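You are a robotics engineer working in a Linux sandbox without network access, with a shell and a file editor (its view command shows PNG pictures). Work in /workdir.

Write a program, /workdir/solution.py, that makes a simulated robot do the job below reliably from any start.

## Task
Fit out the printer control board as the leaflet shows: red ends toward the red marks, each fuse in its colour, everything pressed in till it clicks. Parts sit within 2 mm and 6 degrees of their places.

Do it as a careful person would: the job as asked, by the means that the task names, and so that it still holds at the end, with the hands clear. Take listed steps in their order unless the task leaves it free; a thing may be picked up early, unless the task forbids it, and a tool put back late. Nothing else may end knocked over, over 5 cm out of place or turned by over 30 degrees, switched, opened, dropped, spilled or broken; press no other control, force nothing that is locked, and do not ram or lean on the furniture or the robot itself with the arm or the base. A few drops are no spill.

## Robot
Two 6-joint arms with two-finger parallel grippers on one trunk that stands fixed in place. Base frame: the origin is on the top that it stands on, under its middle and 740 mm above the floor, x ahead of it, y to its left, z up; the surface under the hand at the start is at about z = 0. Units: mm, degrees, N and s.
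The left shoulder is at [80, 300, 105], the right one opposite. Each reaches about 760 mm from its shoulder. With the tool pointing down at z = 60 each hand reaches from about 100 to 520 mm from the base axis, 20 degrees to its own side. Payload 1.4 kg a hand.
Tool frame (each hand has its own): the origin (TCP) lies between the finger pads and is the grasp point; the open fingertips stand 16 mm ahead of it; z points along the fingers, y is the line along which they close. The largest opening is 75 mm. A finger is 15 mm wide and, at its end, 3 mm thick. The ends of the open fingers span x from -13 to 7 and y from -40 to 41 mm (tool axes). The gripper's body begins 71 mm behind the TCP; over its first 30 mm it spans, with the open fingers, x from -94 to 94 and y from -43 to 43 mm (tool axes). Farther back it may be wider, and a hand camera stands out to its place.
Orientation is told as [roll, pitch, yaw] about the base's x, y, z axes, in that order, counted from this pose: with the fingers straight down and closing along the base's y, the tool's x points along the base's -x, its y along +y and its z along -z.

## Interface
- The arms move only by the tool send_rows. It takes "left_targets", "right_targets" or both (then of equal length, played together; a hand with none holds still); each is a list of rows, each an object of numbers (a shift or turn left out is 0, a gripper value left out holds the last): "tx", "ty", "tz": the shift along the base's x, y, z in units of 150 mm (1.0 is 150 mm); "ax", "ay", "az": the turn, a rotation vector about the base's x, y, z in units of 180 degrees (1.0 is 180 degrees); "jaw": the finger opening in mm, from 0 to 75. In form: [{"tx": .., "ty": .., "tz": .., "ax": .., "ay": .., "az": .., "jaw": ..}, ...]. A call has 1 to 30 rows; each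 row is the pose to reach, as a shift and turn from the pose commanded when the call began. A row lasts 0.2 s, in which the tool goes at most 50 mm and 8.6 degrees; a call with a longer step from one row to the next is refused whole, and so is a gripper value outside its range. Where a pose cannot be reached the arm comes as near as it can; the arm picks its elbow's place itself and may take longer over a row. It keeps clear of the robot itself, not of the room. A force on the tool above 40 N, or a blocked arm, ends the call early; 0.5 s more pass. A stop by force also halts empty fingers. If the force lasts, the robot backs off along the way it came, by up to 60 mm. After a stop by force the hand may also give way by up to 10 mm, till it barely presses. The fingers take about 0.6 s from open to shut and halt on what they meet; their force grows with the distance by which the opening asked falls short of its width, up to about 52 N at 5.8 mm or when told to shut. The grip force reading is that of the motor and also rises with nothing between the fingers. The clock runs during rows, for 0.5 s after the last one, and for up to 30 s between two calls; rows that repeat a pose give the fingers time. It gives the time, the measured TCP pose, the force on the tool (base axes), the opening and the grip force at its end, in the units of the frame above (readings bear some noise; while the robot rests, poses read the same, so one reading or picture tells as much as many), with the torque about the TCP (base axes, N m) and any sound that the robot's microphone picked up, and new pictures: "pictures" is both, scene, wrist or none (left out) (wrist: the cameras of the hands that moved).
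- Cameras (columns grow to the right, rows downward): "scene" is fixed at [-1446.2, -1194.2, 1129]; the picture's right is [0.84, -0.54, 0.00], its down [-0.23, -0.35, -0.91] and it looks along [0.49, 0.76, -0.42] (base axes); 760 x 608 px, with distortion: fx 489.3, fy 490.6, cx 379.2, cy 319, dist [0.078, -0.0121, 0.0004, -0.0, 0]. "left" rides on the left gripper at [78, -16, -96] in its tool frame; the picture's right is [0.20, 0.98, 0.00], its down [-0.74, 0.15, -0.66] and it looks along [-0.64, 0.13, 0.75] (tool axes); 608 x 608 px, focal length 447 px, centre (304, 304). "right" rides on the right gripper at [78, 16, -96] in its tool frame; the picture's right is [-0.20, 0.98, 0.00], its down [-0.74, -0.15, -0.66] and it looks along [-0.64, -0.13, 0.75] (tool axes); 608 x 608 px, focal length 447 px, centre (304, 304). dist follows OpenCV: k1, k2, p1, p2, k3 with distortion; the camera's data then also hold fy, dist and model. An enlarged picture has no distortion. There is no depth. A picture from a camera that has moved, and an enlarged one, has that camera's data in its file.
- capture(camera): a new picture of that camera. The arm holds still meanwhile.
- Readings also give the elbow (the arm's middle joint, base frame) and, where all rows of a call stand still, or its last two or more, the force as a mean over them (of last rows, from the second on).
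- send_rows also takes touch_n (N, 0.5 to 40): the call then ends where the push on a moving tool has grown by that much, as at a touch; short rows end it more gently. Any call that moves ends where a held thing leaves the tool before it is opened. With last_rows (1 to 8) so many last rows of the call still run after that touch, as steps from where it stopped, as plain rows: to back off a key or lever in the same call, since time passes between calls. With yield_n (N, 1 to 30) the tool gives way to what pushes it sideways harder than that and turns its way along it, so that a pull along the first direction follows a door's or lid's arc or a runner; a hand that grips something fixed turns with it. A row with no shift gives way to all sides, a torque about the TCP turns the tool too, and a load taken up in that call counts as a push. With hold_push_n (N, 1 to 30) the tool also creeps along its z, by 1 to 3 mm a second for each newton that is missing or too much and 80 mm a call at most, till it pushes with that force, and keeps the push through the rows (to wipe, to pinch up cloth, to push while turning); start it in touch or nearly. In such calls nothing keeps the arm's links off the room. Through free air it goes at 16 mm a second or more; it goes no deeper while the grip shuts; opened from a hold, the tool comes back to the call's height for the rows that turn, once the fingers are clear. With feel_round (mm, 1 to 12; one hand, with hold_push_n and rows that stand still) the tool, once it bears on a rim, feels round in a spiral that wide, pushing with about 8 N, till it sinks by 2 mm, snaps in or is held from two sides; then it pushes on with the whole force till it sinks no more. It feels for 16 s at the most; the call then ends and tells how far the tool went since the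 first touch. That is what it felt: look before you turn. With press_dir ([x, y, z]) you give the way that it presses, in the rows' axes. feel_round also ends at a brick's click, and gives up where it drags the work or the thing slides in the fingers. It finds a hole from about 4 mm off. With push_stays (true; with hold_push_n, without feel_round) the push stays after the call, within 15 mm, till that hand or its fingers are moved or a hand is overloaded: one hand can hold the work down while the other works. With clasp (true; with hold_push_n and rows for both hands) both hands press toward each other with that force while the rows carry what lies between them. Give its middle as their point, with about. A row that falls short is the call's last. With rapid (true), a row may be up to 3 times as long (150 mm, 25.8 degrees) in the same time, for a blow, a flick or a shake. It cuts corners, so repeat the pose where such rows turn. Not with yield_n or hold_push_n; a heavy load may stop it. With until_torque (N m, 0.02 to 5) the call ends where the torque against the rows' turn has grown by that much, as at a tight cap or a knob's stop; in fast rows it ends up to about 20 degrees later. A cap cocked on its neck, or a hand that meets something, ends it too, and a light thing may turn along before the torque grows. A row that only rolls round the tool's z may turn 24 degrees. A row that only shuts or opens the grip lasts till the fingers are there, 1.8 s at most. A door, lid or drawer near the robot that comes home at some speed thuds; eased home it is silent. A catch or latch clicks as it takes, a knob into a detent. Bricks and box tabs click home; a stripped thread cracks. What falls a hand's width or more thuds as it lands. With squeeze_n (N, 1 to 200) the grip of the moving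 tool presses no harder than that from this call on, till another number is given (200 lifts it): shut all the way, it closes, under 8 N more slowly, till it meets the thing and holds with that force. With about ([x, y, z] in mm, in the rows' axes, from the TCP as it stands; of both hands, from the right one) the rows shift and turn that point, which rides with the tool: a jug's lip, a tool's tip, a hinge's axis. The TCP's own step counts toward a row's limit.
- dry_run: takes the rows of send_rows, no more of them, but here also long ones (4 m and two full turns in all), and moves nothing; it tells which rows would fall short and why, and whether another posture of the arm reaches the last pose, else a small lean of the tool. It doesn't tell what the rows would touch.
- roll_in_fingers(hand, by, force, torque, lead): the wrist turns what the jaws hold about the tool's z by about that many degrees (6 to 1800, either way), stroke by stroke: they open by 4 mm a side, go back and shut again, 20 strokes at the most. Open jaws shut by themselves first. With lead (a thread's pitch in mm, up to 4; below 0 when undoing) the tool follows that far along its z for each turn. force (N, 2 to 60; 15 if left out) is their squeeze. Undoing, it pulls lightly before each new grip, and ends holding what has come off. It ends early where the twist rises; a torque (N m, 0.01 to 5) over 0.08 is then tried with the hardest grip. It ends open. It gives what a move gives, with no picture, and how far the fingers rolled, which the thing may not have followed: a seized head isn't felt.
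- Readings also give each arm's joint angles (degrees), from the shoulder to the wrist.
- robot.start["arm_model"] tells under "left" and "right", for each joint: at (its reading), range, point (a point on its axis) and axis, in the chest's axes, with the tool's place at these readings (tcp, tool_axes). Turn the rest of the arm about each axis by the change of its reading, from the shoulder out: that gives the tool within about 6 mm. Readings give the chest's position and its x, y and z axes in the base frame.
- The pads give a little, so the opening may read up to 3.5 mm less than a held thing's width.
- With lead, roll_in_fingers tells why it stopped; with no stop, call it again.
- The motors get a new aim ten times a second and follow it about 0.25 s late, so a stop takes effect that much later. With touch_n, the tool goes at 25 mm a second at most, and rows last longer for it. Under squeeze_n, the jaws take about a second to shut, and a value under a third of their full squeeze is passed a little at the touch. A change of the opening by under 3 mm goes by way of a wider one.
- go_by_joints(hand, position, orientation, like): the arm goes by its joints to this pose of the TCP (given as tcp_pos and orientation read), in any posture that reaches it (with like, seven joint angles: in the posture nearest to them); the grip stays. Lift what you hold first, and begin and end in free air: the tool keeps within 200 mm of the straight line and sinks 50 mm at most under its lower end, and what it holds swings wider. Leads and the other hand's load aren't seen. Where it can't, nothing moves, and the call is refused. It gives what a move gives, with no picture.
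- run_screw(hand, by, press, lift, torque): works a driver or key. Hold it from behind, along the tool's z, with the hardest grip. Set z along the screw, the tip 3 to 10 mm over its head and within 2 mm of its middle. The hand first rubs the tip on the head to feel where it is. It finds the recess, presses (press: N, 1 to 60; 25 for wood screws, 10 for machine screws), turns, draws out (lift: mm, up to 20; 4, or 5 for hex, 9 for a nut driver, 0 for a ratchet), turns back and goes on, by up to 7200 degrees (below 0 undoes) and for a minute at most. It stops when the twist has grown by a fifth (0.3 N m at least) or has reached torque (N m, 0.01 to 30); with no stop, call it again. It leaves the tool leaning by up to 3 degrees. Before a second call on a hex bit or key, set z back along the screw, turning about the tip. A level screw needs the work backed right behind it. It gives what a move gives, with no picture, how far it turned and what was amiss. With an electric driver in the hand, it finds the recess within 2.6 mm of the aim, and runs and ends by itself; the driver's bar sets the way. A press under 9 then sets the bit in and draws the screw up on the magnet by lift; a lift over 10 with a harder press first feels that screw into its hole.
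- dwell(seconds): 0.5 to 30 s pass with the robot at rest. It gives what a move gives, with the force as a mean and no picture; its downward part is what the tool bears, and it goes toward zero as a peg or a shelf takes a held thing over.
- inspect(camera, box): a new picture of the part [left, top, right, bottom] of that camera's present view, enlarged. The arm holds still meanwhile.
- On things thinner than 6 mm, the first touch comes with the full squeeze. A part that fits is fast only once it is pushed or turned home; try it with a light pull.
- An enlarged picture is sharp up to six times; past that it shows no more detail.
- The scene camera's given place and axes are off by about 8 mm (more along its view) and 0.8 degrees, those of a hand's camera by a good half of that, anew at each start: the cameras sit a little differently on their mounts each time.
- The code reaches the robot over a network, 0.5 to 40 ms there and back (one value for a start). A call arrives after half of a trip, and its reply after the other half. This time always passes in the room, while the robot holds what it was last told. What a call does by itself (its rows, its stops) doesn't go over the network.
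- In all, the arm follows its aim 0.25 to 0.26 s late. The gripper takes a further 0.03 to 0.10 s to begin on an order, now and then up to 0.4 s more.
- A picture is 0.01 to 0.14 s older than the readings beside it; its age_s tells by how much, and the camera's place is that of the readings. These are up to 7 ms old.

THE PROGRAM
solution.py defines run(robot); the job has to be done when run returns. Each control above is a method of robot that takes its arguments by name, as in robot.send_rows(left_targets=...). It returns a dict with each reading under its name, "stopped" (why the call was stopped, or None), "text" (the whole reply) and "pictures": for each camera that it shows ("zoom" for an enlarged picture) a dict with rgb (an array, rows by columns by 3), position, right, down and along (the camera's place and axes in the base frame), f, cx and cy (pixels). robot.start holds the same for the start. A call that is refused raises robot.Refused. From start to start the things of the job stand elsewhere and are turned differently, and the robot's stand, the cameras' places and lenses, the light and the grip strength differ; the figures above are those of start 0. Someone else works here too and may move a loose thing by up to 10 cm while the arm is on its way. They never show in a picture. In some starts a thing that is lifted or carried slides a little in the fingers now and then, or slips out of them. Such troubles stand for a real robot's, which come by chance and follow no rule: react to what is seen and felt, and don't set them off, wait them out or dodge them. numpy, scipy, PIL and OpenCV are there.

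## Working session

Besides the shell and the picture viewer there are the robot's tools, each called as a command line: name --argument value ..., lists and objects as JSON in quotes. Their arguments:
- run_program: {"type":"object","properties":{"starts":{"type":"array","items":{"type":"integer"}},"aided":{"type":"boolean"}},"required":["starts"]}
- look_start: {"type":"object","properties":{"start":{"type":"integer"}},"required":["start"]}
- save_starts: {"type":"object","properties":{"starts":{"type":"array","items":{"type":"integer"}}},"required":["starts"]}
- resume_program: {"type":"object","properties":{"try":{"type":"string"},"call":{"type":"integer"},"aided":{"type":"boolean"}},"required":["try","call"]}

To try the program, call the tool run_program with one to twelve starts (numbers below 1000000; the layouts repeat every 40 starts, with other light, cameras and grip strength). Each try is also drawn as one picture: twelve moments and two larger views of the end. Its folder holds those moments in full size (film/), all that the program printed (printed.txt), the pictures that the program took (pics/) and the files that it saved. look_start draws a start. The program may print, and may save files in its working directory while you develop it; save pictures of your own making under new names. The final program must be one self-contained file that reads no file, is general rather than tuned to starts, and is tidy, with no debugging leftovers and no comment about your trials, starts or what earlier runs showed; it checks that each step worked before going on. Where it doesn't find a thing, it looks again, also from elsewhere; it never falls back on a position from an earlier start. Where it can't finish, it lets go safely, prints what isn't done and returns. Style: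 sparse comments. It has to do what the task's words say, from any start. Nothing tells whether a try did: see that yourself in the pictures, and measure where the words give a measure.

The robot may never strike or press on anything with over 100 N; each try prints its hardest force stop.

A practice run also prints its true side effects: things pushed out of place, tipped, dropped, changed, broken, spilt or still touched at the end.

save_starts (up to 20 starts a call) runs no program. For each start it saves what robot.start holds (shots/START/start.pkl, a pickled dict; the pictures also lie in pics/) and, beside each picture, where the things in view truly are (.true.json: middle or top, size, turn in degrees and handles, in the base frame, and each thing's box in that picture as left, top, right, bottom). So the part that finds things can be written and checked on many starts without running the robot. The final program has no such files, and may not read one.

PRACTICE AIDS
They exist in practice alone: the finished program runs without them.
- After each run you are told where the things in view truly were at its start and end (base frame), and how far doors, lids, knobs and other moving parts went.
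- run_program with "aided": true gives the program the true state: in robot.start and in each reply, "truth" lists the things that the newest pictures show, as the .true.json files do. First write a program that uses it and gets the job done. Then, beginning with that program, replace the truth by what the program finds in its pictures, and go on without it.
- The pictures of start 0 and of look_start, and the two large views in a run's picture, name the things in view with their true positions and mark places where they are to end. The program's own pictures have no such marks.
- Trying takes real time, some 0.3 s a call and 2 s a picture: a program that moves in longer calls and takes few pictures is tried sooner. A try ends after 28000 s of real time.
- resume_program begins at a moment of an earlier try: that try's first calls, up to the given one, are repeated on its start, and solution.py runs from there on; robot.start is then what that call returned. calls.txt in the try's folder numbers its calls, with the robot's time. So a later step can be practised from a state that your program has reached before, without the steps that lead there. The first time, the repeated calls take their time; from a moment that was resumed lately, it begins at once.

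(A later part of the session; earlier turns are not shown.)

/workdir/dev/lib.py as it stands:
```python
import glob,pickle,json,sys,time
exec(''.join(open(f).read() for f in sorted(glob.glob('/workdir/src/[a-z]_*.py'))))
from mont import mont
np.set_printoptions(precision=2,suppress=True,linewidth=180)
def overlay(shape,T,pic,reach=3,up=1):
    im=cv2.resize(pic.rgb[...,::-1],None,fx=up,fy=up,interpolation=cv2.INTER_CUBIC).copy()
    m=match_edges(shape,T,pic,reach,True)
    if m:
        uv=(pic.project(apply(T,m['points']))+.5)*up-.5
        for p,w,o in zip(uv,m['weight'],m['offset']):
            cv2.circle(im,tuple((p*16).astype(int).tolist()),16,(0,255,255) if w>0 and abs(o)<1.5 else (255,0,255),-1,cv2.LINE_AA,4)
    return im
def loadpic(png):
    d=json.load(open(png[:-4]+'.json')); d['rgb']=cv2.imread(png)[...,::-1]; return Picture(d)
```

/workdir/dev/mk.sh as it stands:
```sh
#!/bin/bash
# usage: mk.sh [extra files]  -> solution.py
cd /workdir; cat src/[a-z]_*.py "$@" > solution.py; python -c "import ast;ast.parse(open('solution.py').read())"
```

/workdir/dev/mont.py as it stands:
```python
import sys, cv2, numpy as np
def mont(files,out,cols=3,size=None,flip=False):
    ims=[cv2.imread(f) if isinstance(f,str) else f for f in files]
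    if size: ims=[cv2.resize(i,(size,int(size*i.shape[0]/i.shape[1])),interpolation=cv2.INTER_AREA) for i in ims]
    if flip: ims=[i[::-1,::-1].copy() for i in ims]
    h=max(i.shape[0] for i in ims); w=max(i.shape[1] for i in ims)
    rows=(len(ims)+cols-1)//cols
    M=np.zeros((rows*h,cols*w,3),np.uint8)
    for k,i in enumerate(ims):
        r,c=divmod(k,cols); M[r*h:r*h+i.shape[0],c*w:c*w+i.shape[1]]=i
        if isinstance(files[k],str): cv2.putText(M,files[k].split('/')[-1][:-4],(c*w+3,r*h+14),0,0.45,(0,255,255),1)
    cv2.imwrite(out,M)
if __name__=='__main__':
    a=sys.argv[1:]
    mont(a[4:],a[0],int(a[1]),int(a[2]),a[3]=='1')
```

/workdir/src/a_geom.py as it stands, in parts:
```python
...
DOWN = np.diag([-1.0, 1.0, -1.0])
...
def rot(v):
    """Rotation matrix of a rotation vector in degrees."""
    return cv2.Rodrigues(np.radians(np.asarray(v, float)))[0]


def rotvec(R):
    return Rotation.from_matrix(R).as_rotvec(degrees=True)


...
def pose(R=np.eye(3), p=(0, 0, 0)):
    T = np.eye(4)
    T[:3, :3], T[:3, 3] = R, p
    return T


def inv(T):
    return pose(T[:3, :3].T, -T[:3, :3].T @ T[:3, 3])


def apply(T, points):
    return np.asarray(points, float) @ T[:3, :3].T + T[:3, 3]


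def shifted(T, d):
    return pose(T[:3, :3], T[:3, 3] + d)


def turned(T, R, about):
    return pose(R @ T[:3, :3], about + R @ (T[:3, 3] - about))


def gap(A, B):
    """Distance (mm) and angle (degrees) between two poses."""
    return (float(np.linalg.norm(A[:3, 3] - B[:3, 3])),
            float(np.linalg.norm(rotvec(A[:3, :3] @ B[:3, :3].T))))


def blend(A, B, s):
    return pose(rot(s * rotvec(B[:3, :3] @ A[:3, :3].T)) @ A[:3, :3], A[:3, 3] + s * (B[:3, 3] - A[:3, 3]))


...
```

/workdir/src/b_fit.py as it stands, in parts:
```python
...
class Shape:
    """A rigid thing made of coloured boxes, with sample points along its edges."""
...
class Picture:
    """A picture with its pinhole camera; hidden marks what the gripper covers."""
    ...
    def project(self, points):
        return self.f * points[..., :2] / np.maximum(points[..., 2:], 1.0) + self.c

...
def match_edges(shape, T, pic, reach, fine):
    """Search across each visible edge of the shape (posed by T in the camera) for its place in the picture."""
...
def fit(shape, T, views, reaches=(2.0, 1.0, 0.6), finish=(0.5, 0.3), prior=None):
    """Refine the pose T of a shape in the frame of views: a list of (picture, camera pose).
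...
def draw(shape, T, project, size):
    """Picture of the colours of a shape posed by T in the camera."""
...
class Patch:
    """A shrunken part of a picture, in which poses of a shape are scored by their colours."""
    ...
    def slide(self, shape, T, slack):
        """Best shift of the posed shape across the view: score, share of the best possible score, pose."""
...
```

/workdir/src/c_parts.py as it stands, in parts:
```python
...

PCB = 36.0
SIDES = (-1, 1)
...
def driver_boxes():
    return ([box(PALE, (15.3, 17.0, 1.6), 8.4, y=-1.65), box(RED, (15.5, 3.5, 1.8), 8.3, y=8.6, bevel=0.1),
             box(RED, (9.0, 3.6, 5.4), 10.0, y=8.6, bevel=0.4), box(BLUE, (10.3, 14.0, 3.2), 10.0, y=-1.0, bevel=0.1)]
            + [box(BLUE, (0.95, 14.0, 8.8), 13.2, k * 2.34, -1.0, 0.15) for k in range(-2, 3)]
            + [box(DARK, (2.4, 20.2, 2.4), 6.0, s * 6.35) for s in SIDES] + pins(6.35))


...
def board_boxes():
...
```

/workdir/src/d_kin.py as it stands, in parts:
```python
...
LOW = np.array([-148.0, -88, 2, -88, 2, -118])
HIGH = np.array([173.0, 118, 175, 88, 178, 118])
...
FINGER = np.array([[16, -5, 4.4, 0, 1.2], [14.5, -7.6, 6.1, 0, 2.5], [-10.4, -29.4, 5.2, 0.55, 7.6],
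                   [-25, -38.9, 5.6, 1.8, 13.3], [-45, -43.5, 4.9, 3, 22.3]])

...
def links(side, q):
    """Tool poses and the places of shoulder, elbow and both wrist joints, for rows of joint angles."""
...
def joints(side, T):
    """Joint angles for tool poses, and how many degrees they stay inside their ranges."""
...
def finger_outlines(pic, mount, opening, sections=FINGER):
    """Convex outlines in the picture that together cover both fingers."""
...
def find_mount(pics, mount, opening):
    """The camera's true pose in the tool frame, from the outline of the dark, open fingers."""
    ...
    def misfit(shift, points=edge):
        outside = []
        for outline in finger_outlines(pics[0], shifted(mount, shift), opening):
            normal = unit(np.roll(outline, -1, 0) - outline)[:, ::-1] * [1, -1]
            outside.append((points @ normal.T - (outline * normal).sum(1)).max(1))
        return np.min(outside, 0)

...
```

```bash
cd /workdir/dev; cat > an_err2.py <<'E'
from lib import *
D=pickle.load(open('/tmp/err.pkl','rb'))
def grav(side,q):
    def U(q):
        T,P=links(side,q); return 0.9*(P[...,0,2]+P[...,1,2])/2+0.7*(P[...,1,2]+P[...,2,2])/2+0.4*(P[...,2,2]+P[...,3,2])/2+0.9*(T[...,2,3]-95*T[...,2,2]-35*T[...,2,0])
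    return -np.stack([(U(q+.01*e)-U(q-.01*e))/np.radians(.02)*9.81e-3 for e in np.eye(6)],-1)
names=dict(off=(6,3),mrot=(3,.4),k=(6,1),base=(6,3),gain=(6,.02),back=(6,.5),sin=(12,1),tool=(6,3))
for use in (['off'],['off','mrot'],['off','mrot','k'],['off','mrot','k','base'],['off','mrot','k','gain'],['off','mrot','k','back'],['off','mrot','k','tool'],['off','mrot','k','sin']):
  print(use)
  for s in (0,3,9,12):
    R={h:[r for r in D[s,h] if r['f']>.7 and r['k']==D[s,h][-1]['k']] for h in ('left','right')}
    n=sum(names[u][0] for u in use); sg=np.concatenate([np.full(*names[u],float) for u in use])
    def un(v):
        P={u:np.zeros(names[u][0]) for u in names}; a=0
        for u in use: P[u]=v[a:a+names[u][0]]; a+=names[u][0]
        return P
    def F(v,show=False):
        B=R['left'][0]['B']@pose(rot([0,0,v[3]]),v[:3]); out=[]
        for j,(h,side) in enumerate((('left',1),('right',-1))):
            P=un(v[4+j*n:4+(j+1)*n]); q=np.array([r['q'] for r in R[h]]); g=grav(side,q)
            q2=q+P['off']+P['k']*g+P['gain']*(q-[0,0,90,60,90,0])+P['back']*np.tanh(g/.1)+P['sin'][:6]*np.sin(np.radians(q))+P['sin'][6:]*np.cos(np.radians(q))
            T=turned(shifted(np.eye(4),P['base'][:3]),rot(P['base'][3:]),np.array([60,300*side,0]))@links(side,q2)[0]@pose(rot(P['tool'][3:]),P['tool'][:3])
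            for r,t in zip(R[h],T):
                E=t@r['mount']@pose(rot(P['mrot']))@r['T']
                out.append(np.r_[apply(E,[0,0,40])-apply(B,[0,0,40]),rotvec(E[:3,:3]@B[:3,:3].T)])
        out=np.array(out)
        if show: return out
        return np.r_[(out/[.7,.7,.7,.2,.2,.2]).ravel(),v[4:]/np.r_[sg,sg]]
    v=least_squares(F,np.zeros(4+2*n),max_nfev=6).x
    print(' ',s,'rms0',np.sqrt((F(0*v,True)**2).mean(0)) if use==['off'] else '','rms',np.sqrt((F(v,True)**2).mean(0)),'B',v[:4])
    if use[-1] in('k','back','base'): print('     ',v[4:4+n],'\n     ',v[4+n:])
E
time python an_err2.py
```

```text
['off']
  0 rms0 [2.4  5.61 6.5  1.08 1.09 1.06] rms [0.96 0.74 0.58 0.28 0.22 0.2 ] B [ 4.25 -2.98  2.58 -0.11]
  3 rms0 [ 6.91 18.25 11.43  3.61  1.67  1.77] rms [0.9  0.72 0.69 0.27 0.29 0.25] B [-7.09 -0.17  5.84  1.25]
  9 rms0 [3.3  6.44 7.88 1.15 1.13 3.19] rms [1.21 0.88 1.08 0.18 0.22 0.18] B [ 1.07 -3.01  3.9  -0.15]
  12 rms0 [3.8  8.89 8.82 1.95 0.71 0.54] rms [1.37 1.24 1.21 0.39 0.34 0.26] B [-1.61  1.21  3.64 -0.26]
['off', 'mrot']
  0 rms0  rms [1.   0.83 0.53 0.21 0.14 0.16] B [ 3.99 -3.42  3.08 -0.19]
  3 rms0  rms [0.96 0.78 0.66 0.23 0.22 0.22] B [-7.27 -0.23  6.56  1.37]
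  9 rms0  rms [1.2  0.89 0.94 0.13 0.21 0.18] B [ 1.07 -2.78  3.96 -0.12]
  12 rms0  rms [1.1  0.88 1.06 0.19 0.26 0.19] B [ 0.05  0.43  2.7  -0.64]
['off', 'mrot', 'k']
  0 rms0  rms [0.89 0.82 0.46 0.2  0.15 0.16] B [ 2.28 -2.93  3.45 -0.14]
      [ 0.57 -0.97  0.17 -0.96  0.58  1.72 -0.07 -0.07 -0.23 -0.    0.08  0.11  0.24  0.88  0.07] 
      [-1.3  -0.27  0.2   0.92 -0.68 -0.12 -0.14  0.11 -0.22  0.    0.06  0.06  0.22  0.26  0.22]
  3 rms0  rms [0.89 0.74 0.63 0.22 0.19 0.22] B [-8.21  0.68  6.65  1.49]
      [-1.96 -0.27  0.45  4.76  0.11 -1.67 -0.07 -0.11  0.1  -0.    0.03 -0.04  0.47  0.65 -0.25] 
      [ 1.86  0.31 -1.4   0.9   1.72 -2.2  -0.1   0.18  0.12 -0.   -0.02  0.18  0.04 -0.27 -0.09]
  9 rms0  rms [1.05 0.86 0.95 0.12 0.22 0.17] B [ 1.33 -1.84  4.78 -0.1 ]
      [-1.04 -0.05  0.63  1.11  0.22  3.36 -0.06 -0.06  0.25 -0.    0.05 -0.06  0.33  0.31 -0.41] 
      [ 0.21  0.04 -3.04  0.28  1.65  2.44  0.04 -0.02 -0.32 -0.    0.07  0.59 -0.1   0.16 -0.8 ]
  12 rms0  rms [1.04 0.81 1.04 0.19 0.25 0.19] B [ 0.03 -0.11  3.66 -0.75]
      [-0.47  0.68  1.43  0.75  1.25 -0.79  0.34 -0.37 -0.21 -0.   -0.   -0.24  0.55 -0.23  0.1 ] 
      [-0.61 -0.25 -1.13  0.52  0.12  0.99 -0.23  0.13 -0.58 -0.    0.08  0.37  0.24  0.34 -0.54]
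['off', 'mrot', 'k', 'base']
  0 rms0  rms [0.77 0.79 0.31 0.2  0.11 0.11] B [-1.87 -3.91  4.58 -0.26]
      [ 0.48 -0.21 -0.98 -0.67  0.2   2.04 -0.08  0.01 -0.28 -0.    0.09  0.29  0.19  1.38  0.06 -0.11  2.01  0.16 -0.12 -0.86 -0.49] 
      [-0.51 -0.36 -0.23  1.13 -1.01  0.17 -0.12 -0.04 -0.02 -0.    0.08  0.17  0.22  0.71  0.29  0.11 -2.01 -0.16 -0.11 -0.64 -0.51]
  3 rms0  rms [0.83 0.6  0.4  0.19 0.16 0.19] B [-11.06  -3.26   6.33   1.15]
      [-0.68 -0.23 -0.87  5.24 -0.13 -1.49 -0.09 -0.03 -0.01 -0.    0.05  0.16  0.4   0.77 -0.19  0.13  0.49 -2.33  0.06 -0.37  0.7 ] 
      [ 1.04  0.48  0.27  0.23  1.35 -1.91 -0.05 -0.01  0.42 -0.    0.03  0.04  0.42  0.86  0.03 -0.1  -0.5   2.33  0.28 -1.05  1.01]
  9 rms0  rms [0.78 0.74 0.35 0.12 0.14 0.13] B [-2.3   4.76  4.76  0.05]
      [-0.33  1.06  0.21  1.49 -0.46  3.85 -0.04  0.1   0.05  0.    0.05 -0.02  0.37  1.47  0.2   0.04  2.07 -1.65 -0.49 -1.56  0.33] 
      [ 0.44  0.51 -0.06 -0.41  1.1   2.89  0.11 -0.19 -0.08  0.    0.05  0.12  0.33  1.11  0.03 -0.06 -2.05  1.67 -0.01 -1.22  0.45]
  12 rms0  rms [0.78 0.6  0.29 0.19 0.13 0.12] B [-7.75 -2.17  5.77 -0.31]
      [-0.1   0.85  0.25  1.08  0.35 -0.2   0.35 -0.14 -0.47  0.    0.05  0.07  0.67  0.98  0.58  0.06  0.69  1.39 -0.13 -1.58  0.1 ] 
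      [ 0.14 -0.11  0.31  1.1  -0.4   1.15 -0.17 -0.16 -0.2   0.    0.08 -0.05  0.73  1.18  0.04 -0.05 -0.7  -1.39  0.02 -0.98  0.14]
['off', 'mrot', 'k', 'gain']
  0 rms0  rms [0.85 0.81 0.46 0.19 0.14 0.16] B [ 1.91 -2.99  5.5  -0.12]
  3 rms0  rms [0.85 0.73 0.63 0.22 0.19 0.17] B [-8.19 -0.1   6.88  1.42]
  9 rms0  rms [1.   0.84 0.9  0.13 0.2  0.17] B [ 0.66 -1.15  5.68 -0.16]
  12 rms0  rms [1.01 0.7  0.99 0.19 0.22 0.18] B [-0.33 -1.18  4.97 -0.82]
['off', 'mrot', 'k', 'back']
  0 rms0  rms [0.83 0.78 0.49 0.2  0.14 0.15] B [ 2.47 -2.98  3.75 -0.17]
      [ 0.54 -0.88  0.38 -0.9   0.6   1.68 -0.09 -0.08 -0.22  0.    0.07  0.04  0.38 -0.12  0.01  0.   -0.02  0.01 -0.05  0.3   0.04] 
      [-1.32 -0.19  0.42  0.97 -0.67 -0.12 -0.13  0.11 -0.21  0.    0.05 -0.01  0.31 -0.46  0.03  0.   -0.01  0.01 -0.02  0.2   0.08]
  3 rms0  rms [0.84 0.71 0.61 0.21 0.2  0.21] B [-8.1   0.7   6.32  1.46]
      [-1.98 -0.22  0.77  4.64  0.07 -1.71 -0.05 -0.11  0.12 -0.    0.03 -0.1   0.42 -0.14 -0.05  0.   -0.01  0.02  0.06  0.23 -0.14] 
      [ 1.85  0.32 -0.77  0.77  1.73 -2.2  -0.09  0.16  0.14  0.   -0.03  0.06 -0.13 -1.18 -0.03  0.    0.01 -0.02  0.12  0.25 -0.09]
  9 rms0  rms [0.99 0.8  0.98 0.12 0.21 0.16] B [ 1.34 -1.69  4.75 -0.12]
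      [-1.03 -0.1   0.79  1.1   0.23  3.35 -0.07 -0.06  0.25  0.    0.05 -0.09  0.39  0.09 -0.1  -0.   -0.    0.02 -0.04  0.07 -0.25] 
      [ 0.26  0.   -3.02  0.18  1.7   2.48  0.06 -0.04 -0.29  0.    0.07  0.61 -0.36 -0.45 -0.14  0.    0.   -0.08  0.23  0.19 -0.33]
  12 rms0  rms [1.02 0.73 1.05 0.18 0.25 0.18] B [ 0.   -0.25  3.26 -0.75]
      [-0.45  0.71  1.45  0.66  1.26 -0.78  0.33 -0.37 -0.21 -0.   -0.01 -0.24  0.44 -0.6   0.01  0.    0.02  0.04  0.04  0.11  0.03] 
      [-0.62 -0.33 -0.93  0.43  0.18  1.03 -0.24  0.2  -0.58 -0.    0.09  0.36 -0.09 -0.52 -0.09 -0.   -0.01 -0.03  0.16  0.26 -0.22]
['off', 'mrot', 'k', 'tool']
  0 rms0  rms [0.77 0.64 0.48 0.15 0.12 0.16] B [ 1.2  -3.3   5.17 -0.13]
  3 rms0  rms [0.7  0.64 0.61 0.21 0.15 0.21] B [-7.78 -1.32  6.78  1.28]
  9 rms0  rms [0.86 0.82 0.91 0.14 0.18 0.17] B [ 0.28 -1.53  7.41 -0.04]
  12 rms0  rms [0.87 0.7  0.94 0.19 0.2  0.18] B [-0.73  0.87  5.6  -0.52]
['off', 'mrot', 'k', 'sin']
  0 rms0  rms [0.81 0.77 0.44 0.19 0.13 0.15] B [ 1.88 -3.29  5.28 -0.18]
  3 rms0  rms [0.79 0.74 0.58 0.2  0.19 0.16] B [-8.28 -0.23  7.16  1.42]
  9 rms0  rms [0.91 0.82 0.86 0.13 0.19 0.17] B [ 0.64 -1.05  5.51 -0.16]
  12 rms0  rms [0.9  0.64 0.95 0.18 0.22 0.18] B [-0.28 -1.27  5.28 -0.82]
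real	1m0.316s
user	1m10.137s
sys	0m0.084s
```

```bash
cd /workdir/dev; cat > an_err3.py <<'E'
from lib import *
exec(open('an_err2.py').read().split('names=')[0].split('\n',1)[1])
G=[]
for s in (0,3,9,12):
    for h,side in (('left',1),('right',-1)):
        R=[r for r in D[s,h] if r['f']>.7 and r['k']==D[s,h][-1]['k']]; q=np.array([r['q'] for r in R])
        G.append((s,side,q,grav(side,q),np.array([r['T'] for r in R]),R[0]['mount'],R[0]['B']))
print(G[0][3][:5])
for use in ('z','zk','zkb','zkt','zkbtc','zktcs'):
    m=np.array([('z' in use)*5]+[('k' in use)*1]*6+[('b' in use)*1]+[('t' in use)*3]*3+[('c' in use)*.02]+[('s' in use)*1]*2)+1e-5
    n=len(m)
    def F(v,show=False):
        out=[]
        for j,(s,side,q,g,Ts,mount,B) in enumerate(G):
            p=v[n+12+12*j:n+24+12*j]; b=v[n+3*(j//2):n+3*(j//2)+3]
            B=B@pose(rot([0,0,b[2]]),[b[0],b[1],v[0]])
            T=turned(np.eye(4),rot([0,v[7],0]),np.array([60,300*side,0]))@links(side,q+p[:6]+v[1:7]*g+np.outer(q[:,0]*0+1,[0,v[12],v[13],0,0,0]))[0]@pose(p=v[8:11]*[1,side,1]+p[9:])
            Ts=Ts.copy(); Ts[:,:3,3]+=v[11]*(Ts@[0,0,40,1])[:,:3]
            E=T@mount@pose(rot(p[6:9]))@Ts
            out.append(np.c_[(E@[0,0,40,1])[:,:3]-apply(B,[0,0,40]),rotvec(E[:,:3,:3]@B[:3,:3].T)])
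        out=np.vstack(out)
        if show: return out
        return np.r_[(out/[.7,.7,.7,.2,.2,.2]).ravel(),v/np.r_[m,[.3]*12,np.tile([1.7]*6+[.3]*3+[.4]*3,8)]]
    v=least_squares(F,np.zeros(n+12+96),max_nfev=5).x
    print(use,'cost',(F(v)**2).sum().round(),'rms',np.sqrt((F(v,True)**2).mean(0)),'common',v[:n],v[11]*100)
    if use in('zk','zktcs'): print(v[n+12:].reshape(8,12))
E
time python an_err3.py
```

```text
[[-0.    5.19  4.47  0.39 -0.15 -0.02]
 [-0.    3.31  4.77  0.7  -0.06  0.03]
 [-0.    5.24  3.72 -0.25 -0.43  0.02]
 [-0.    5.14  4.36  0.29 -0.04 -0.02]
 [-0.    2.94  4.84  0.77 -0.05  0.03]]
z cost 1327.0 rms [0.97 0.78 0.91 0.21 0.21 0.2 ] common [ 4.26  0.   -0.    0.    0.    0.   -0.   -0.    0.   -0.   -0.   -0.    0.    0.  ] -8.803023193913998e-05
zk cost 1290.0 rms [0.93 0.79 0.9  0.21 0.2  0.19] common [ 4.45 -0.    0.02 -0.02  0.33  0.1  -0.27 -0.    0.   -0.   -0.   -0.    0.    0.  ] -6.369040494606879e-05
[[ 0.37 -0.96  1.06 -0.91  0.42  1.83 -0.27 -0.1  -0.19  0.94 -0.12 -1.08]
 [-0.98  0.3  -0.02  1.15 -0.68 -0.15 -0.25  0.06 -0.14  0.88  0.25 -0.19]
 [-2.25  1.06 -0.73  4.62  0.04 -2.35 -0.11 -0.11  0.13  1.04 -0.22  0.94]
 [ 0.79  0.1   0.01  0.44  1.75 -2.73 -0.2   0.2   0.21  0.83  0.01 -0.  ]
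 [-0.83  0.14  0.64  1.    0.23  3.53 -0.15  0.02  0.18  0.4  -0.23 -0.59]
 [ 0.28  0.17  0.04 -0.05  1.58  2.43 -0.09 -0.04 -0.36  0.79  0.36 -0.72]
 [-0.52  0.63  0.32  0.98  1.29 -0.7   0.24 -0.36 -0.22  0.77 -0.17 -0.4 ]
 [-0.63  0.24  0.26  0.66  0.08  0.73 -0.41  0.07 -0.53  1.    0.53 -0.11]]
zkb cost 1177.0 rms [0.87 0.76 0.72 0.21 0.19 0.19] common [ 4.45 -0.    0.01 -0.01  0.35  0.33  0.1  -0.38  0.   -0.   -0.   -0.    0.    0.  ] -5.3179208566616547e-05
zkt cost 1217.0 rms [0.89 0.78 0.89 0.21 0.19 0.2 ] common [ 5.35 -0.    0.   -0.06  0.26 -0.09 -0.04 -0.    1.16 -0.64 -1.19  0.    0.    0.  ] 7.590337100906424e-06
zkbtc cost 1119.0 rms [0.85 0.75 0.73 0.21 0.19 0.19] common [ 4.82  0.    0.   -0.04  0.32  0.23  0.29 -0.36  1.27 -0.37 -0.69  0.    0.    0.  ] 0.06535199968013627
zktcs cost 1215.0 rms [0.88 0.78 0.89 0.21 0.19 0.2 ] common [ 5.39 -0.    0.   -0.08  0.28 -0.1  -0.03 -0.    1.36 -0.68 -1.65  0.    0.28  0.26] 0.20906474115392573
[[ 0.33 -1.05  0.93 -0.86  0.38  1.68 -0.33 -0.01 -0.29  0.09  0.12 -0.84]
 [-1.    0.2  -0.1   1.19 -0.71 -0.31 -0.32 -0.03 -0.06  0.07  0.02  0.  ]
 [-2.26  0.95 -0.82  4.66  0.03 -2.49 -0.17 -0.02  0.04  0.24  0.    1.21]
 [ 0.79 -0.07 -0.05  0.47  1.76 -2.88 -0.25  0.1   0.33 -0.05 -0.23  0.32]
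 [-0.86  0.06  0.49  1.07  0.21  3.37 -0.2   0.12  0.07 -0.48 -0.01 -0.31]
 [ 0.28  0.07 -0.07 -0.02  1.59  2.24 -0.15 -0.14 -0.24 -0.01  0.13 -0.46]
 [-0.57  0.5   0.22  1.02  1.25 -0.84  0.19 -0.26 -0.32 -0.15  0.11 -0.1 ]
 [-0.62  0.14  0.15  0.69  0.08  0.55 -0.48 -0.02 -0.43  0.31  0.31  0.14]]
real	0m10.618s
user	0m13.306s
sys	0m0.107s
```

```bash
cd /workdir; sed -i 's/^PCB = 36.0/PCB = 39.6/' src/c_parts.py
python - <<'E'
s=open('/workdir/src/d_kin.py').read()
s=s.replace("[-25, -38.9, 5.6, 1.8, 13.3], [-45, -43.5, 4.9, 3, 22.3]])","[-25, -38.9, 5.6, 1.8, 13.3], [-45, -43.5, 4.9, 3, 22.3], [-54, -63, 5, 3.5, 25],\n                   [-62, -95, 5, 3.5, 26]])")
s=s.replace("finger_outlines(pics[0], shifted(mount, shift), opening):","finger_outlines(pics[0], shifted(mount, shift), opening, FINGER[:5]):")
open('/workdir/src/d_kin.py','w').write(s)
E
cat > src/e_arm.py <<'E'


class Arm:
    """One arm with its camera. Poses are true ones: the readings with the joints' offsets added."""

    def __init__(self, robot, name):
        self.robot, self.name, self.side = robot, name, 1 if name == "left" else -1
        self.offsets, self.skew = np.zeros(6), np.zeros(3)
        self.read(robot.start)
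        self.given_mount = inv(self.reading) @ Picture(robot.start["pictures"][name]).T

    def read(self, reply):
        R = Rotation.from_euler("xyz", reply[self.name + "_orientation"], degrees=True).as_matrix() @ DOWN
        self.reading = pose(R, reply[self.name + "_tcp_pos"])
        self.angles = joints(self.side, self.reading)[0]
        self.force = np.array(reply[self.name + "_ft_force"], float)
        self.opening = float(reply[self.name + "_grip_width"])
        self.reply = reply

    @property
    def T(self):
        return links(self.side, self.angles + self.offsets)[0]

    @property
    def mount(self):
        return self.given_mount @ pose(rot(self.skew))

    def solve(self, T):
        q = joints(self.side, T)[0]
        q -= self.offsets
        return q, np.minimum(np.minimum(q - LOW, HIGH - q).min(-1), q[..., 2] - 29)

    def play(self, path, jaw=None, **options):
        """Send readings to reach, one a row. Gives the last reply."""
        origin = self.reading
        for first in range(0, len(path), 30):
            rows = []
            for T in path[first:first + 30]:
                values = np.r_[(T[:3, 3] - origin[:3, 3]) / 150, rotvec(T[:3, :3] @ origin[:3, :3].T) / 180]
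                rows.append(dict(zip(("tx", "ty", "tz", "ax", "ay", "az"), values.tolist())))
                if jaw is not None:
                    rows[-1]["jaw"] = float(np.clip(jaw, 0, 75))
            self.read(self.robot.send_rows(**{self.name + "_targets": rows}, **options))
            if self.reply["stopped"]:
                break
            origin = T
        return self.reply

    def line(self, goal, step=25.0, **options):
        """Move the tool straight to a pose."""
        goal = links(self.side, self.solve(goal)[0])[0]
        far, turn = gap(self.reading, goal)
        n = int(max(far / step, turn / 6)) + 1
        return self.play([blend(self.reading, goal, (k + 1) / n) for k in range(n)], **options)

    def swing(self, stops, **options):
        """Move through rows of joint angles."""
        path, q = [], self.angles
        for goal in stops:
            fine = links(self.side, q + np.linspace(0, 1, 41)[:, None] * (goal - q))[0]
            cost = np.cumsum([0] + [max(far / 40, turn / 7.5) for far, turn in map(gap, fine, fine[1:])])
            marks = np.linspace(0, cost[-1], int(cost[-1]) + 2)[1:]
            path += list(links(self.side, q + np.interp(marks, cost, np.linspace(0, 1, 41))[:, None] * (goal - q))[0])
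            q = goal
        return self.play(path, **options)

    def jaws(self, opening, **options):
        return self.play([self.reading], jaw=opening, **options)

    def masked(self, data):
        pic = Picture(data)
        pic.angles, pic.arm = self.angles, self
        for outline in finger_outlines(pic, self.mount, self.opening):
            cv2.fillConvexPoly(pic.hidden, outline.clip(-1e5, 1e5).round().astype(np.int32), 1)
        pic.hidden[max(0, int(pic.c[1] + 0.32 * pic.f)):] = 1
        pic.hidden = cv2.dilate(pic.hidden, np.ones((3 + 2 * int(pic.f / 400),) * 2))
        return pic

    def look(self):
        return self.masked(self.robot.capture(camera=self.name)["pictures"][self.name])

    def zoom(self, point, radius):
        """An enlarged picture of what lies within a radius of a point."""
        p = apply(inv(self.T @ self.mount), point)
        half = int(np.clip(447 * radius / max(p[2], 1), 51, 304))
        u, v = np.clip(304 + 447 * p[:2] / max(p[2], 1), half, 608 - half).astype(int).tolist()
        reply = self.robot.inspect(camera=self.name, box=[u - half, v - half, u + half, v + half])
        return self.masked(reply["pictures"]["zoom"])
E
cat > dev/r_mech.py <<'E'

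import pickle
np.set_printoptions(precision=2,suppress=True,linewidth=180)
LOG=open('log.txt','w')
def log(*a): print(*a,file=LOG,flush=True)
N=[0]
def overlay(items,pic,name):
    im=pic.rgb[...,::-1].copy()
    for shape,T in items:
        m=match_edges(shape,T,pic,3,True)
        if m:
            for p,w,o in zip(pic.project(apply(T,m['points'])),m['weight'],m['offset']):
                cv2.circle(im,tuple((p*16).astype(int).tolist()),12,(0,255,255) if w>0 and abs(o)<1.5 else (255,0,255),-1,cv2.LINE_AA,4)
    N[0]+=1; cv2.imwrite('o%03d_%s.png'%(N[0],name),im)
def hide(pic,shape,T):
    import copy; p=copy.copy(pic); p.hidden=pic.hidden|cv2.dilate((draw(shape,T,pic.project,(608,608))>0).astype(np.uint8),np.ones((5,5))); return p
def locate(arm,shape,guess,slack,turns=(0,),pics=None,name='x'):
    c=apply(guess,shape.centre); cam=arm.T@arm.mount
    pics=pics or [arm.zoom(c,shape.radius+slack)]; pic=pics[0]
    p=apply(inv(cam),c); k=pic.f/p[2]
    half=(shape.radius+slack)*k; size=160 if shape.radius<50 else 260
    pa=Patch(pic,pic.project(p),half,size); sl=max(2,int(slack*k*pa.scale))
    sc,q,T=max((pa.slide(shape,inv(cam)@turned(guess,rot([0,0,a]),c),sl) for a in turns),key=lambda x:x[0])
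    T,f,info=fit(shape,T,[(p,np.eye(4)) for p in pics],(4,3,2,1.5,1) if shape.radius>50 else (2,1.5,1,.6),(.5,.3))
    overlay([(shape,T)],pics[-1],name)
    T=cam@T; log(name,'share %.2f found %.2f'%(q,f),T[:3,3],rotvec(T[:3,:3]),'sd',np.sqrt(np.diag(np.linalg.inv(info+1e-6*np.eye(6)))))
    return T
def rep(arm,tag):
    r=arm.reply; log(tag,'t',r['clock'],arm.T[:3,3],'F',arm.force,'w',arm.opening,r[arm.name+'_grip_force'],r['stopped'],'|',' / '.join(l for l in r['text'].split('\n') if not l.startswith(('left_','right_','clock','chest','head','truth'))) [:400])
BOARD=Shape(board_boxes(),1.5); DRIVER=Shape(driver_boxes(),.7)
def setup(robot,hands=('left',)):
    A={}
    for h in hands:
        a=Arm(robot,h); pics=[Picture(robot.start['pictures'][h])]
        a.line(shifted(a.T,[-60,0,20]))
        for q in ([0,-5,80,85,90,0],[-20,-5,80,85,90,30]):
            a.swing([np.array(q,float)]); pics.append(a.look())
        a.given_mount,n=find_mount(pics,a.given_mount,a.opening); log(h,n,a.given_mount[:3,3])
        a.offsets=np.array(dict(left=[.37,-.96,1.06,-.8,.42,1.83],right=[-.98,.3,0,1.25,-.68,-.15])[h]); a.skew=np.array(dict(left=[-.27,-.1,-.19],right=[-.25,.06,-.14])[h])
        A[h]=a
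    return A
def goto(a,T,**k):
    q,m=a.solve(T); assert m>0,(q,m); a.swing([q],**k)
def settle(a,T,tol=.4,n=4):
    for i in range(n):
        if gap(a.T,T)[0]<tol: break
        a.line(T)
    log('  settle',i,T[:3,3]-a.T[:3,3],gap(a.T,T)[1])
def pick(a,shape,P,G,w,name):
    goto(a,shifted(P@G,[0,0,65]),jaw=w+16)
    P=locate(a,shape,P,12,(-4,0,4),name=name)
    a.line(shifted(P@G,[0,0,18])); P=locate(a,shape,P,4,name=name); settle(a,shifted(P@G,[0,0,14]))
    a.line(P@G,step=7); settle(a,P@G); P=locate(a,shape,P,3,name=name); log('grasp err',(inv(P)@a.T)[:3,3]-G[:3,3])
    a.jaws(0); rep(a,'shut'); H=inv(a.T)@P
    a.line(shifted(a.T,[0,0,70])); rep(a,'lifted')
    return inv(a.T)@locate(a,shape,a.T@H,3,name='held')
def see(a,shape,H,B,seat):
    w=a.look(); z=a.zoom(apply(B@seat,[0,0,12]),30)
    H=inv(a.T)@locate(a,shape,a.T@H,2,pics=[z],name='held'); Tl=inv(a.mount)@H
    B=locate(a,BOARD,B,6,pics=[hide(w,shape,Tl),hide(z,shape,Tl)],name='board')
    E=inv(B@seat)@a.T@H; log('   part in seat',E[:3,3],rotvec(E[:3,:3]),'H',H[:3,3])
    return H,B
def insert(a,shape,H,B,seat,depth,off=(0,0,0)):
    goto(a,shifted(B@seat@inv(H),[0,0,45])); B=locate(a,BOARD,B,15,(-2,0,2),pics=[hide(a.look(),shape,inv(a.mount)@H)],name='board')
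    at=lambda z:B@seat@pose(p=np.add(off,[0,0,z]))@inv(H)
    a.line(at(depth+6)); H,B=see(a,shape,H,B,seat); settle(a,at(depth+2)); H,B=see(a,shape,H,B,seat); settle(a,at(depth+1.5))
    return H,B
def run(robot):
    a=setup(robot)['left']; B=pose(rot([0,0,-2]),[347,66,0])
    for k,(P,off) in enumerate([(pose(rot([0,0,124]),[401,357,6]),(0,0,0)),(pose(rot([0,0,-31]),[407,178,0]),(0,0,0))]):
        seat=pose(p=[33*(k-2),22,PCB+2.5])
        Gs=[pose(rot([0,0,s])@DOWN,[0,-1,11.5+16]) for s in (90,-90)]
        G=max(Gs,key=lambda G:min(a.solve(P@G)[0][5]*-1+118,a.solve(P@G)[0][5]+118,118-abs(a.solve(B@seat@G)[0][5])))
        H=pick(a,DRIVER,P,G,10,'driver')
        H,B=insert(a,DRIVER,H,B,seat,6,off)
        if k==0:
            for i in range(22):
                a.play([shifted(a.reading,[0,0,-1.])]); rep(a,'step %d'%i)
                if a.reply['stopped'] or 'click' in a.reply['text'] : break
        else:
            a.play([a.reading]*10,hold_push_n=15); rep(a,'hold'); log(a.reply['text'])
        H,B=see(a,DRIVER,H,B,seat)
        a.jaws(20); rep(a,'open'); a.line(shifted(a.T,[0,0,30])); rep(a,'up 30')
        P=locate(a,DRIVER,B@seat,4,name='seated'); B=locate(a,BOARD,B,6,pics=[a.look()],name='board'); log((inv(B@seat)@P)[:3,3])
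        a.line(shifted(a.T,[0,0,30]))
E
dev/mk.sh dev/r_mech.py
```

```text
(no output)
```

run_program --starts '[0]'

```text
start 0: the program ran to its end; ended at 80 s after 102 calls; force stops 0; side effects: none; picture: runs/015_start0/film.png
truly, at the start (base frame, mm): control board middle [347.0, 66.0, 25.0], turned -2.0 degrees; stepper driver middle [407.0, 178.0, 11.0], turned -31.0 degrees; stepper driver middle [461.0, 245.0, 17.0], turned 98.0 degrees; stepper driver middle [401.0, 357.0, 17.0], turned 124.0 degrees; terminal block middle [272.0, -81.0, 12.0], turned 158.0 degrees; fan bridge middle [418.0, -288.0, 25.0], turned -127.0 degrees; driver tray middle [368.0, 338.0, 7.0], turned -91.0 degrees; fuse tray middle [346.0, -257.0, 7.0], turned -85.0 degrees; control board leaflet middle [616.0, 105.0, 133.0], turned -95.0 degrees; label feeder middle [319.0, -660.0, 38.0], turned -90.0 degrees; shipping label middle [286.0, -660.0, 75.0], turned -90.0 degrees; cable clip packet middle [148.0, -625.0, 13.0], turned -86.0 degrees
truly, at the end (base frame, mm): control board middle [347.0, 66.0, 25.0], turned -2.0 degrees; stepper driver middle [315.0, 89.0, 53.0], turned -2.0 degrees; stepper driver middle [282.0, 90.0, 53.0], turned -2.0 degrees; blue fuse middle [171.0, -15.0, 2.0], turned -26.0 degrees; terminal block middle [272.0, -81.0, 12.0], turned 158.0 degrees; wireless module middle [343.0, -128.0, 13.0], turned -96.0 degrees; fan bridge middle [418.0, -288.0, 25.0], turned -127.0 degrees; fuse tray middle [346.0, -257.0, 7.0], turned -85.0 degrees; driver tray middle [368.0, 338.0, 7.0], turned -91.0 degrees; control board leaflet middle [616.0, 105.0, 133.0], turned -95.0 degrees; label feeder middle [319.0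, -660.0, 38.0], turned -90.0 degrees; shipping label middle [286.0, -660.0, 75.0], turned -90.0 degrees; cable clip packet middle [148.0, -625.0, 13.0], turned -86.0 degrees
```

```bash
cd /workdir; cat $(ls -d runs/* | tail -1)/log.txt
```

```text
left 296 [  78.51  -17.85 -101.44]
driver share 0.47 found 0.95 [400.9  354.12   6.88] [  0.07  -0.41 123.29] sd [0.07 0.24 0.6  0.45 0.24 0.24]
driver share 0.44 found 0.93 [401.24 353.57   6.69] [  0.18  -0.39 123.19] sd [0.07 0.26 0.49 0.54 0.25 0.25]
  settle 3 [-0.84 -0.12  0.31] 0.12314727760780693
  settle 3 [-0.34  0.17  0.06] 0.07665503908804745
driver share 0.39 found 0.82 [401.   354.54   6.27] [  0.4   -0.01 123.21] sd [0.09 0.28 0.46 0.68 0.37 0.34]
grasp err [-1.26  0.31  0.37]
shut t 15.8 [401.91 353.98  33.73] F [ 3.  -0.4 -0.2] w 9.4 51.8 None | left joints allow a turn about the tool's z of: [140.0, -100.0]
lifted t 16.9 [401.35 354.39 101.66] F [-0.6 -0.6 -2.9] w 9.4 52.1 None | left joints allow a turn about the tool's z of: [140.0, -100.0]
held share 0.71 found 0.95 [401.24 354.56  74.42] [  0.4   -0.03 123.38] sd [0.09 0.3  0.52 0.72 0.38 0.36]
board share 0.72 found 0.92 [347.1   65.77   0.42] [ 0.01  0.23 -1.91] sd [0.08 0.08 0.16 0.16 0.11 0.06]
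held share 0.61 found 0.90 [282.59  89.95  56.44] [-0.28 -0.11 -1.98] sd [0.11 0.37 0.65 0.81 0.4  0.39]
board share 0.73 found 0.87 [347.45  65.57   0.06] [ 0.01  0.2  -1.84] sd [0.05 0.08 0.12 0.13 0.09 0.05]
   part in seat [ 0.19  0.29 14.06] [-0.28 -0.31 -0.14] H [ 0.11  0.02 27.1 ]
  settle 1 [-0.18 -0.02  0.11] 0.05107582353297434
held share 0.54 found 0.86 [282.57  89.79  50.47] [-0.06  0.05 -1.86] sd [0.15 0.49 0.88 0.86 0.39 0.38]
board share 0.75 found 0.87 [347.    65.53  -0.01] [ 0.01  0.18 -1.78] sd [0.05 0.08 0.12 0.13 0.09 0.05]
   part in seat [0.7  0.25 8.18] [-0.07 -0.13 -0.08] H [ 0.21  0.03 26.9 ]
  settle 3 [0.15 0.94 0.51] 0.22713893651907602
step 0 t 28.8 [281.14  89.39  75.47] F [ 3.3 -2.4  0.6] w 9.4 51.8 None | left joints allow a turn about the tool's z of: [70.0, -170.0]
step 1 t 29.6 [281.33  89.09  74.58] F [ 2.1 -2.   1.2] w 9.4 51.8 None | left joints allow a turn about the tool's z of: [70.0, -170.0]
step 2 t 30.3 [281.43  88.89  73.48] F [ 2.7 -2.9  1.2] w 9.4 52.1 None | left joints allow a turn about the tool's z of: [70.0, -170.0]
step 3 t 31.0 [281.43  88.49  72.59] F [ 1.9 -1.5  0.4] w 9.4 52.4 None | left joints allow a turn about the tool's z of: [70.0, -170.0]
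step 4 t 31.7 [281.43  88.49  72.09] F [ 1.1 -1.1  0.6] w 9.4 52.2 None | left joints allow a turn about the tool's z of: [70.0, -170.0]
step 5 t 32.5 [281.53  88.69  71.79] F [ 1.1 -0.4  0.9] w 9.4 51.5 None | left joints allow a turn about the tool's z of: [70.0, -170.0]
step 6 t 33.2 [281.53  88.39  70.69] F [ 1.1 -0.4  1.5] w 9.4 52.1 None | left joints allow a turn about the tool's z of: [70.0, -170.0]
step 7 t 33.9 [281.13  88.39  69.29] F [1.  0.5 0. ] w 9.4 51.5 None | left joints allow a turn about the tool's z of: [70.0, -170.0] / heard: snap
step 8 t 34.6 [281.53  88.79  69.09] F [ 2.2 -3.   6.9] w 9.4 52.0 None | left joints allow a turn about the tool's z of: [70.0, -170.0]
step 9 t 35.4 [281.33  88.69  68.89] F [ 2.6 -2.5  8.7] w 9.4 52.0 None | left joints allow a turn about the tool's z of: [70.0, -170.0]
step 10 t 36.1 [281.33  88.69  68.89] F [ 1.4 -2.9  8.9] w 9.4 52.0 None | left joints allow a turn about the tool's z of: [70.0, -170.0]
step 11 t 36.8 [281.23  88.69  68.69] F [ 1.9 -3.2 11.4] w 9.4 52.4 None | left joints allow a turn about the tool's z of: [70.0, -170.0]
step 12 t 37.6 [281.33  88.9   68.39] F [ 2.4 -4.2 13.2] w 9.4 51.8 None | left joints allow a turn about the tool's z of: [70.0, -170.0]
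step 13 t 38.3 [281.53  89.3   68.38] F [ 2.1 -4.1 16.6] w 9.4 51.5 None | left joints allow a turn about the tool's z of: [70.0, -170.0]
step 14 t 39.0 [281.73  89.49  68.08] F [ 0.4 -4.  18.5] w 9.4 51.6 None | left joints allow a turn about the tool's z of: [70.0, -170.0]
step 15 t 39.7 [281.63  89.5   67.98] F [ 0.3 -3.2 18.5] w 9.4 52.9 None | left joints allow a turn about the tool's z of: [70.0, -170.0]
step 16 t 40.5 [281.53  89.4   67.68] F [ 0.7 -4.  21.1] w 9.4 52.4 None | left joints allow a turn about the tool's z of: [70.0, -170.0]
step 17 t 41.2 [281.33  90.    67.08] F [-0.7 -3.3 23.5] w 9.4 52.1 None | left joints allow a turn about the tool's z of: [70.0, -170.0]
step 18 t 41.9 [281.13  90.2   66.88] F [ 0.2 -3.9 22.4] w 9.4 52.4 None | left joints allow a turn about the tool's z of: [70.0, -170.0]
step 19 t 42.6 [280.73  90.7   65.98] F [-1.  -4.2 25.7] w 9.4 51.9 None | left joints allow a turn about the tool's z of: [70.0, -170.0]
step 20 t 43.4 [280.63  90.81  65.67] F [-0.5 -4.6 27.8] w 9.4 52.2 None | left joints allow a turn about the tool's z of: [70.0, -170.0]
step 21 t 44.1 [280.53  90.91  64.97] F [-0.1 -4.5 29.1] w 9.4 51.9 None | left joints allow a turn about the tool's z of: [70.0, -170.0]
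held share 0.54 found 0.79 [280.49  91.48  38.56] [-0.12  0.11 -1.77] sd [0.21 0.61 1.08 0.91 0.55 0.43]
board share 0.75 found 0.83 [345.13  67.85  -5.12] [ 0.48  0.79 -1.75] sd [0.06 0.08 0.12 0.14 0.1  0.05]
   part in seat [ 0.07 -0.    0.49] [-0.59 -0.69 -0.02] H [ 0.49 -0.2  26.42]
open t 46.0 [284.92  90.58  64.51] F [-0.6 -2.9 26.5] w 20.7 0.2 None | left joints allow a turn about the tool's z of: [70.0, -170.0]
up 30 t 46.9 [282.34  89.38  83.47] F [ 0.5  0.7 -1.3] w 20.8 0.0 None | left joints allow a turn about the tool's z of: [70.0, -170.0]
seated share 0.43 found 0.83 [281.25  89.83  44.04] [-0.54  0.46 -1.97] sd [0.07 0.26 0.46 0.48 0.23 0.22]
board share 0.73 found 0.89 [346.54  65.83  -0.06] [ 0.1   0.29 -2.02] sd [0.07 0.08 0.13 0.15 0.11 0.06]
[-0.32 -0.23  1.62]
driver share 0.52 found 0.91 [404.85 174.83   0.11] [ -0.41   0.29 -31.73] sd [0.11 0.3  0.77 0.55 0.3  0.23]
driver share 0.57 found 0.91 [405.14 174.8   -0.03] [ -0.36   0.24 -31.85] sd [0.09 0.25 0.49 0.61 0.23 0.21]
  settle 3 [0.14 0.39 0.16] 0.3242851067578675
  settle 3 [ 0.44 -0.5   0.81] 0.10701273785566416
driver share 0.56 found 0.88 [405.52 175.93   0.13] [  0.14   0.18 -31.72] sd [0.08 0.26 0.44 0.64 0.29 0.24]
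grasp err [-0.41 -0.74 -0.96]
shut t 59.9 [405.52 173.87  27.88] F [-1.4  0.9  0.4] w 9.0 51.6 None | left joints allow a turn about the tool's z of: [20.0, -220.0]
lifted t 61.0 [405.25 174.26  95.95] F [ 0.6  0.2 -1.9] w 9.0 51.9 None | left joints allow a turn about the tool's z of: [20.0, -220.0]
held share 0.77 found 0.92 [406.2  175.66  68.82] [ -0.01  -0.15 -32.15] sd [0.09 0.31 0.54 0.73 0.33 0.32]
board share 0.69 found 0.91 [346.36  65.09   1.05] [ 0.04  0.17 -2.01] sd [0.07 0.07 0.14 0.15 0.1  0.05]
held share 0.65 found 0.92 [314.09  88.38  58.48] [ 0.01  0.19 -1.81] sd [0.12 0.4  0.72 0.79 0.34 0.36]
board share 0.69 found 0.88 [346.69  65.24   0.43] [-0.02  0.24 -1.85] sd [0.03 0.05 0.09 0.11 0.07 0.04]
   part in seat [-0.58  0.04 15.82] [ 0.04 -0.06  0.04] H [ 2.13  0.11 26.69]
  settle 3 [0.67 0.45 0.75] 0.093990700193864
held share 0.54 found 0.93 [313.91  87.93  50.  ] [ 0.03  0.31 -1.82] sd [0.12 0.41 0.73 0.82 0.33 0.38]
board share 0.71 found 0.83 [346.02  64.54   0.78] [ 0.02  0.23 -2.07] sd [0.03 0.05 0.08 0.11 0.06 0.04]
   part in seat [-0.13  0.23  6.98] [0.   0.07 0.25] H [ 2.22  0.08 26.59]
  settle 3 [-0.21  0.16 -1.18] 0.17715499417265948
hold t 74.8 [314.39  86.29  68.1 ] F [ 1.1 -1.8 15.6] w 9.0 51.9 None | left joints allow a turn about the tool's z of: [70.0, -170.0] / heard: snap
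clock: 74.8
left_tcp_pos: [317.2, 86.1, 67.1]
left_orientation: [-0.8, -0.2, -93.7]
left_ft_force: [1.1, -1.8, 15.6]
left_mean force: [0.34, -1.39, 13.34]
left_moment: [-0.12, 0.1, 0.0]
left_grip_width: 9.0
left_grip_force: 51.9
left_joint angles: [45.1, 21.3, 0.0, 92.4, 66.8, 89.3, -48.6]
left_elbow: [140.2, 220.5, 350.4]
right_tcp_pos: [398.7, -297.3, 131.1]
right_orientation: [0.3, -0.3, -0.2]
right_ft_force: [-0.3, -0.7, 1.0]
right_mean force: [-0.14, -0.15, 0.14]
right_moment: [0.04, -0.03, 0.01]
right_grip_width: 75.1
right_grip_force: 0.0
right_joint angles: [0.2, 24.8, 0.0, 72.8, 82.1, 89.7, 0.5]
right_elbow: [193.3, -297.1, 343.8]
left joints allow a turn about the tool's z of: [70.0, -170.0]
chest position: [0.0, -0.0, 105.1]
chest axes: [[1.0, 0.0, 0.0002], [0.0, 1.0, 0.0], [-0.0002, 0.0, 1.0]]
heard: snap
held share 0.52 found 0.80 [314.42  88.21  41.48] [-0.28 -0.03 -1.97] sd [0.18 0.52 0.94 0.86 0.51 0.42]
board share 0.69 found 0.82 [346.33  65.3   -1.09] [ 0.05  0.38 -1.88] sd [0.04 0.06 0.08 0.11 0.06 0.04]
   part in seat [ 0.08 -0.13  0.24] [-0.32 -0.41 -0.09] H [ 2.08 -0.04 26.61]
open t 76.8 [318.88  85.96  68.04] F [ 1.5 -2.8 16.2] w 20.3 0.1 None | left joints allow a turn about the tool's z of: [70.0, -170.0]
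up 30 t 77.7 [315.21  86.06  89.28] F [-0.4  0.1 -1.3] w 20.1 0.0 None | left joints allow a turn about the tool's z of: [70.0, -170.0]
seated share 0.47 found 0.85 [314.35  88.73  44.28] [-0.61  0.38 -2.14] sd [0.07 0.23 0.45 0.44 0.21 0.21]
board share 0.69 found 0.85 [346.59  65.28   0.83] [-0.07  0.3  -1.9 ] sd [0.06 0.06 0.11 0.13 0.08 0.05]
[-0.22  0.3   1.22]
```

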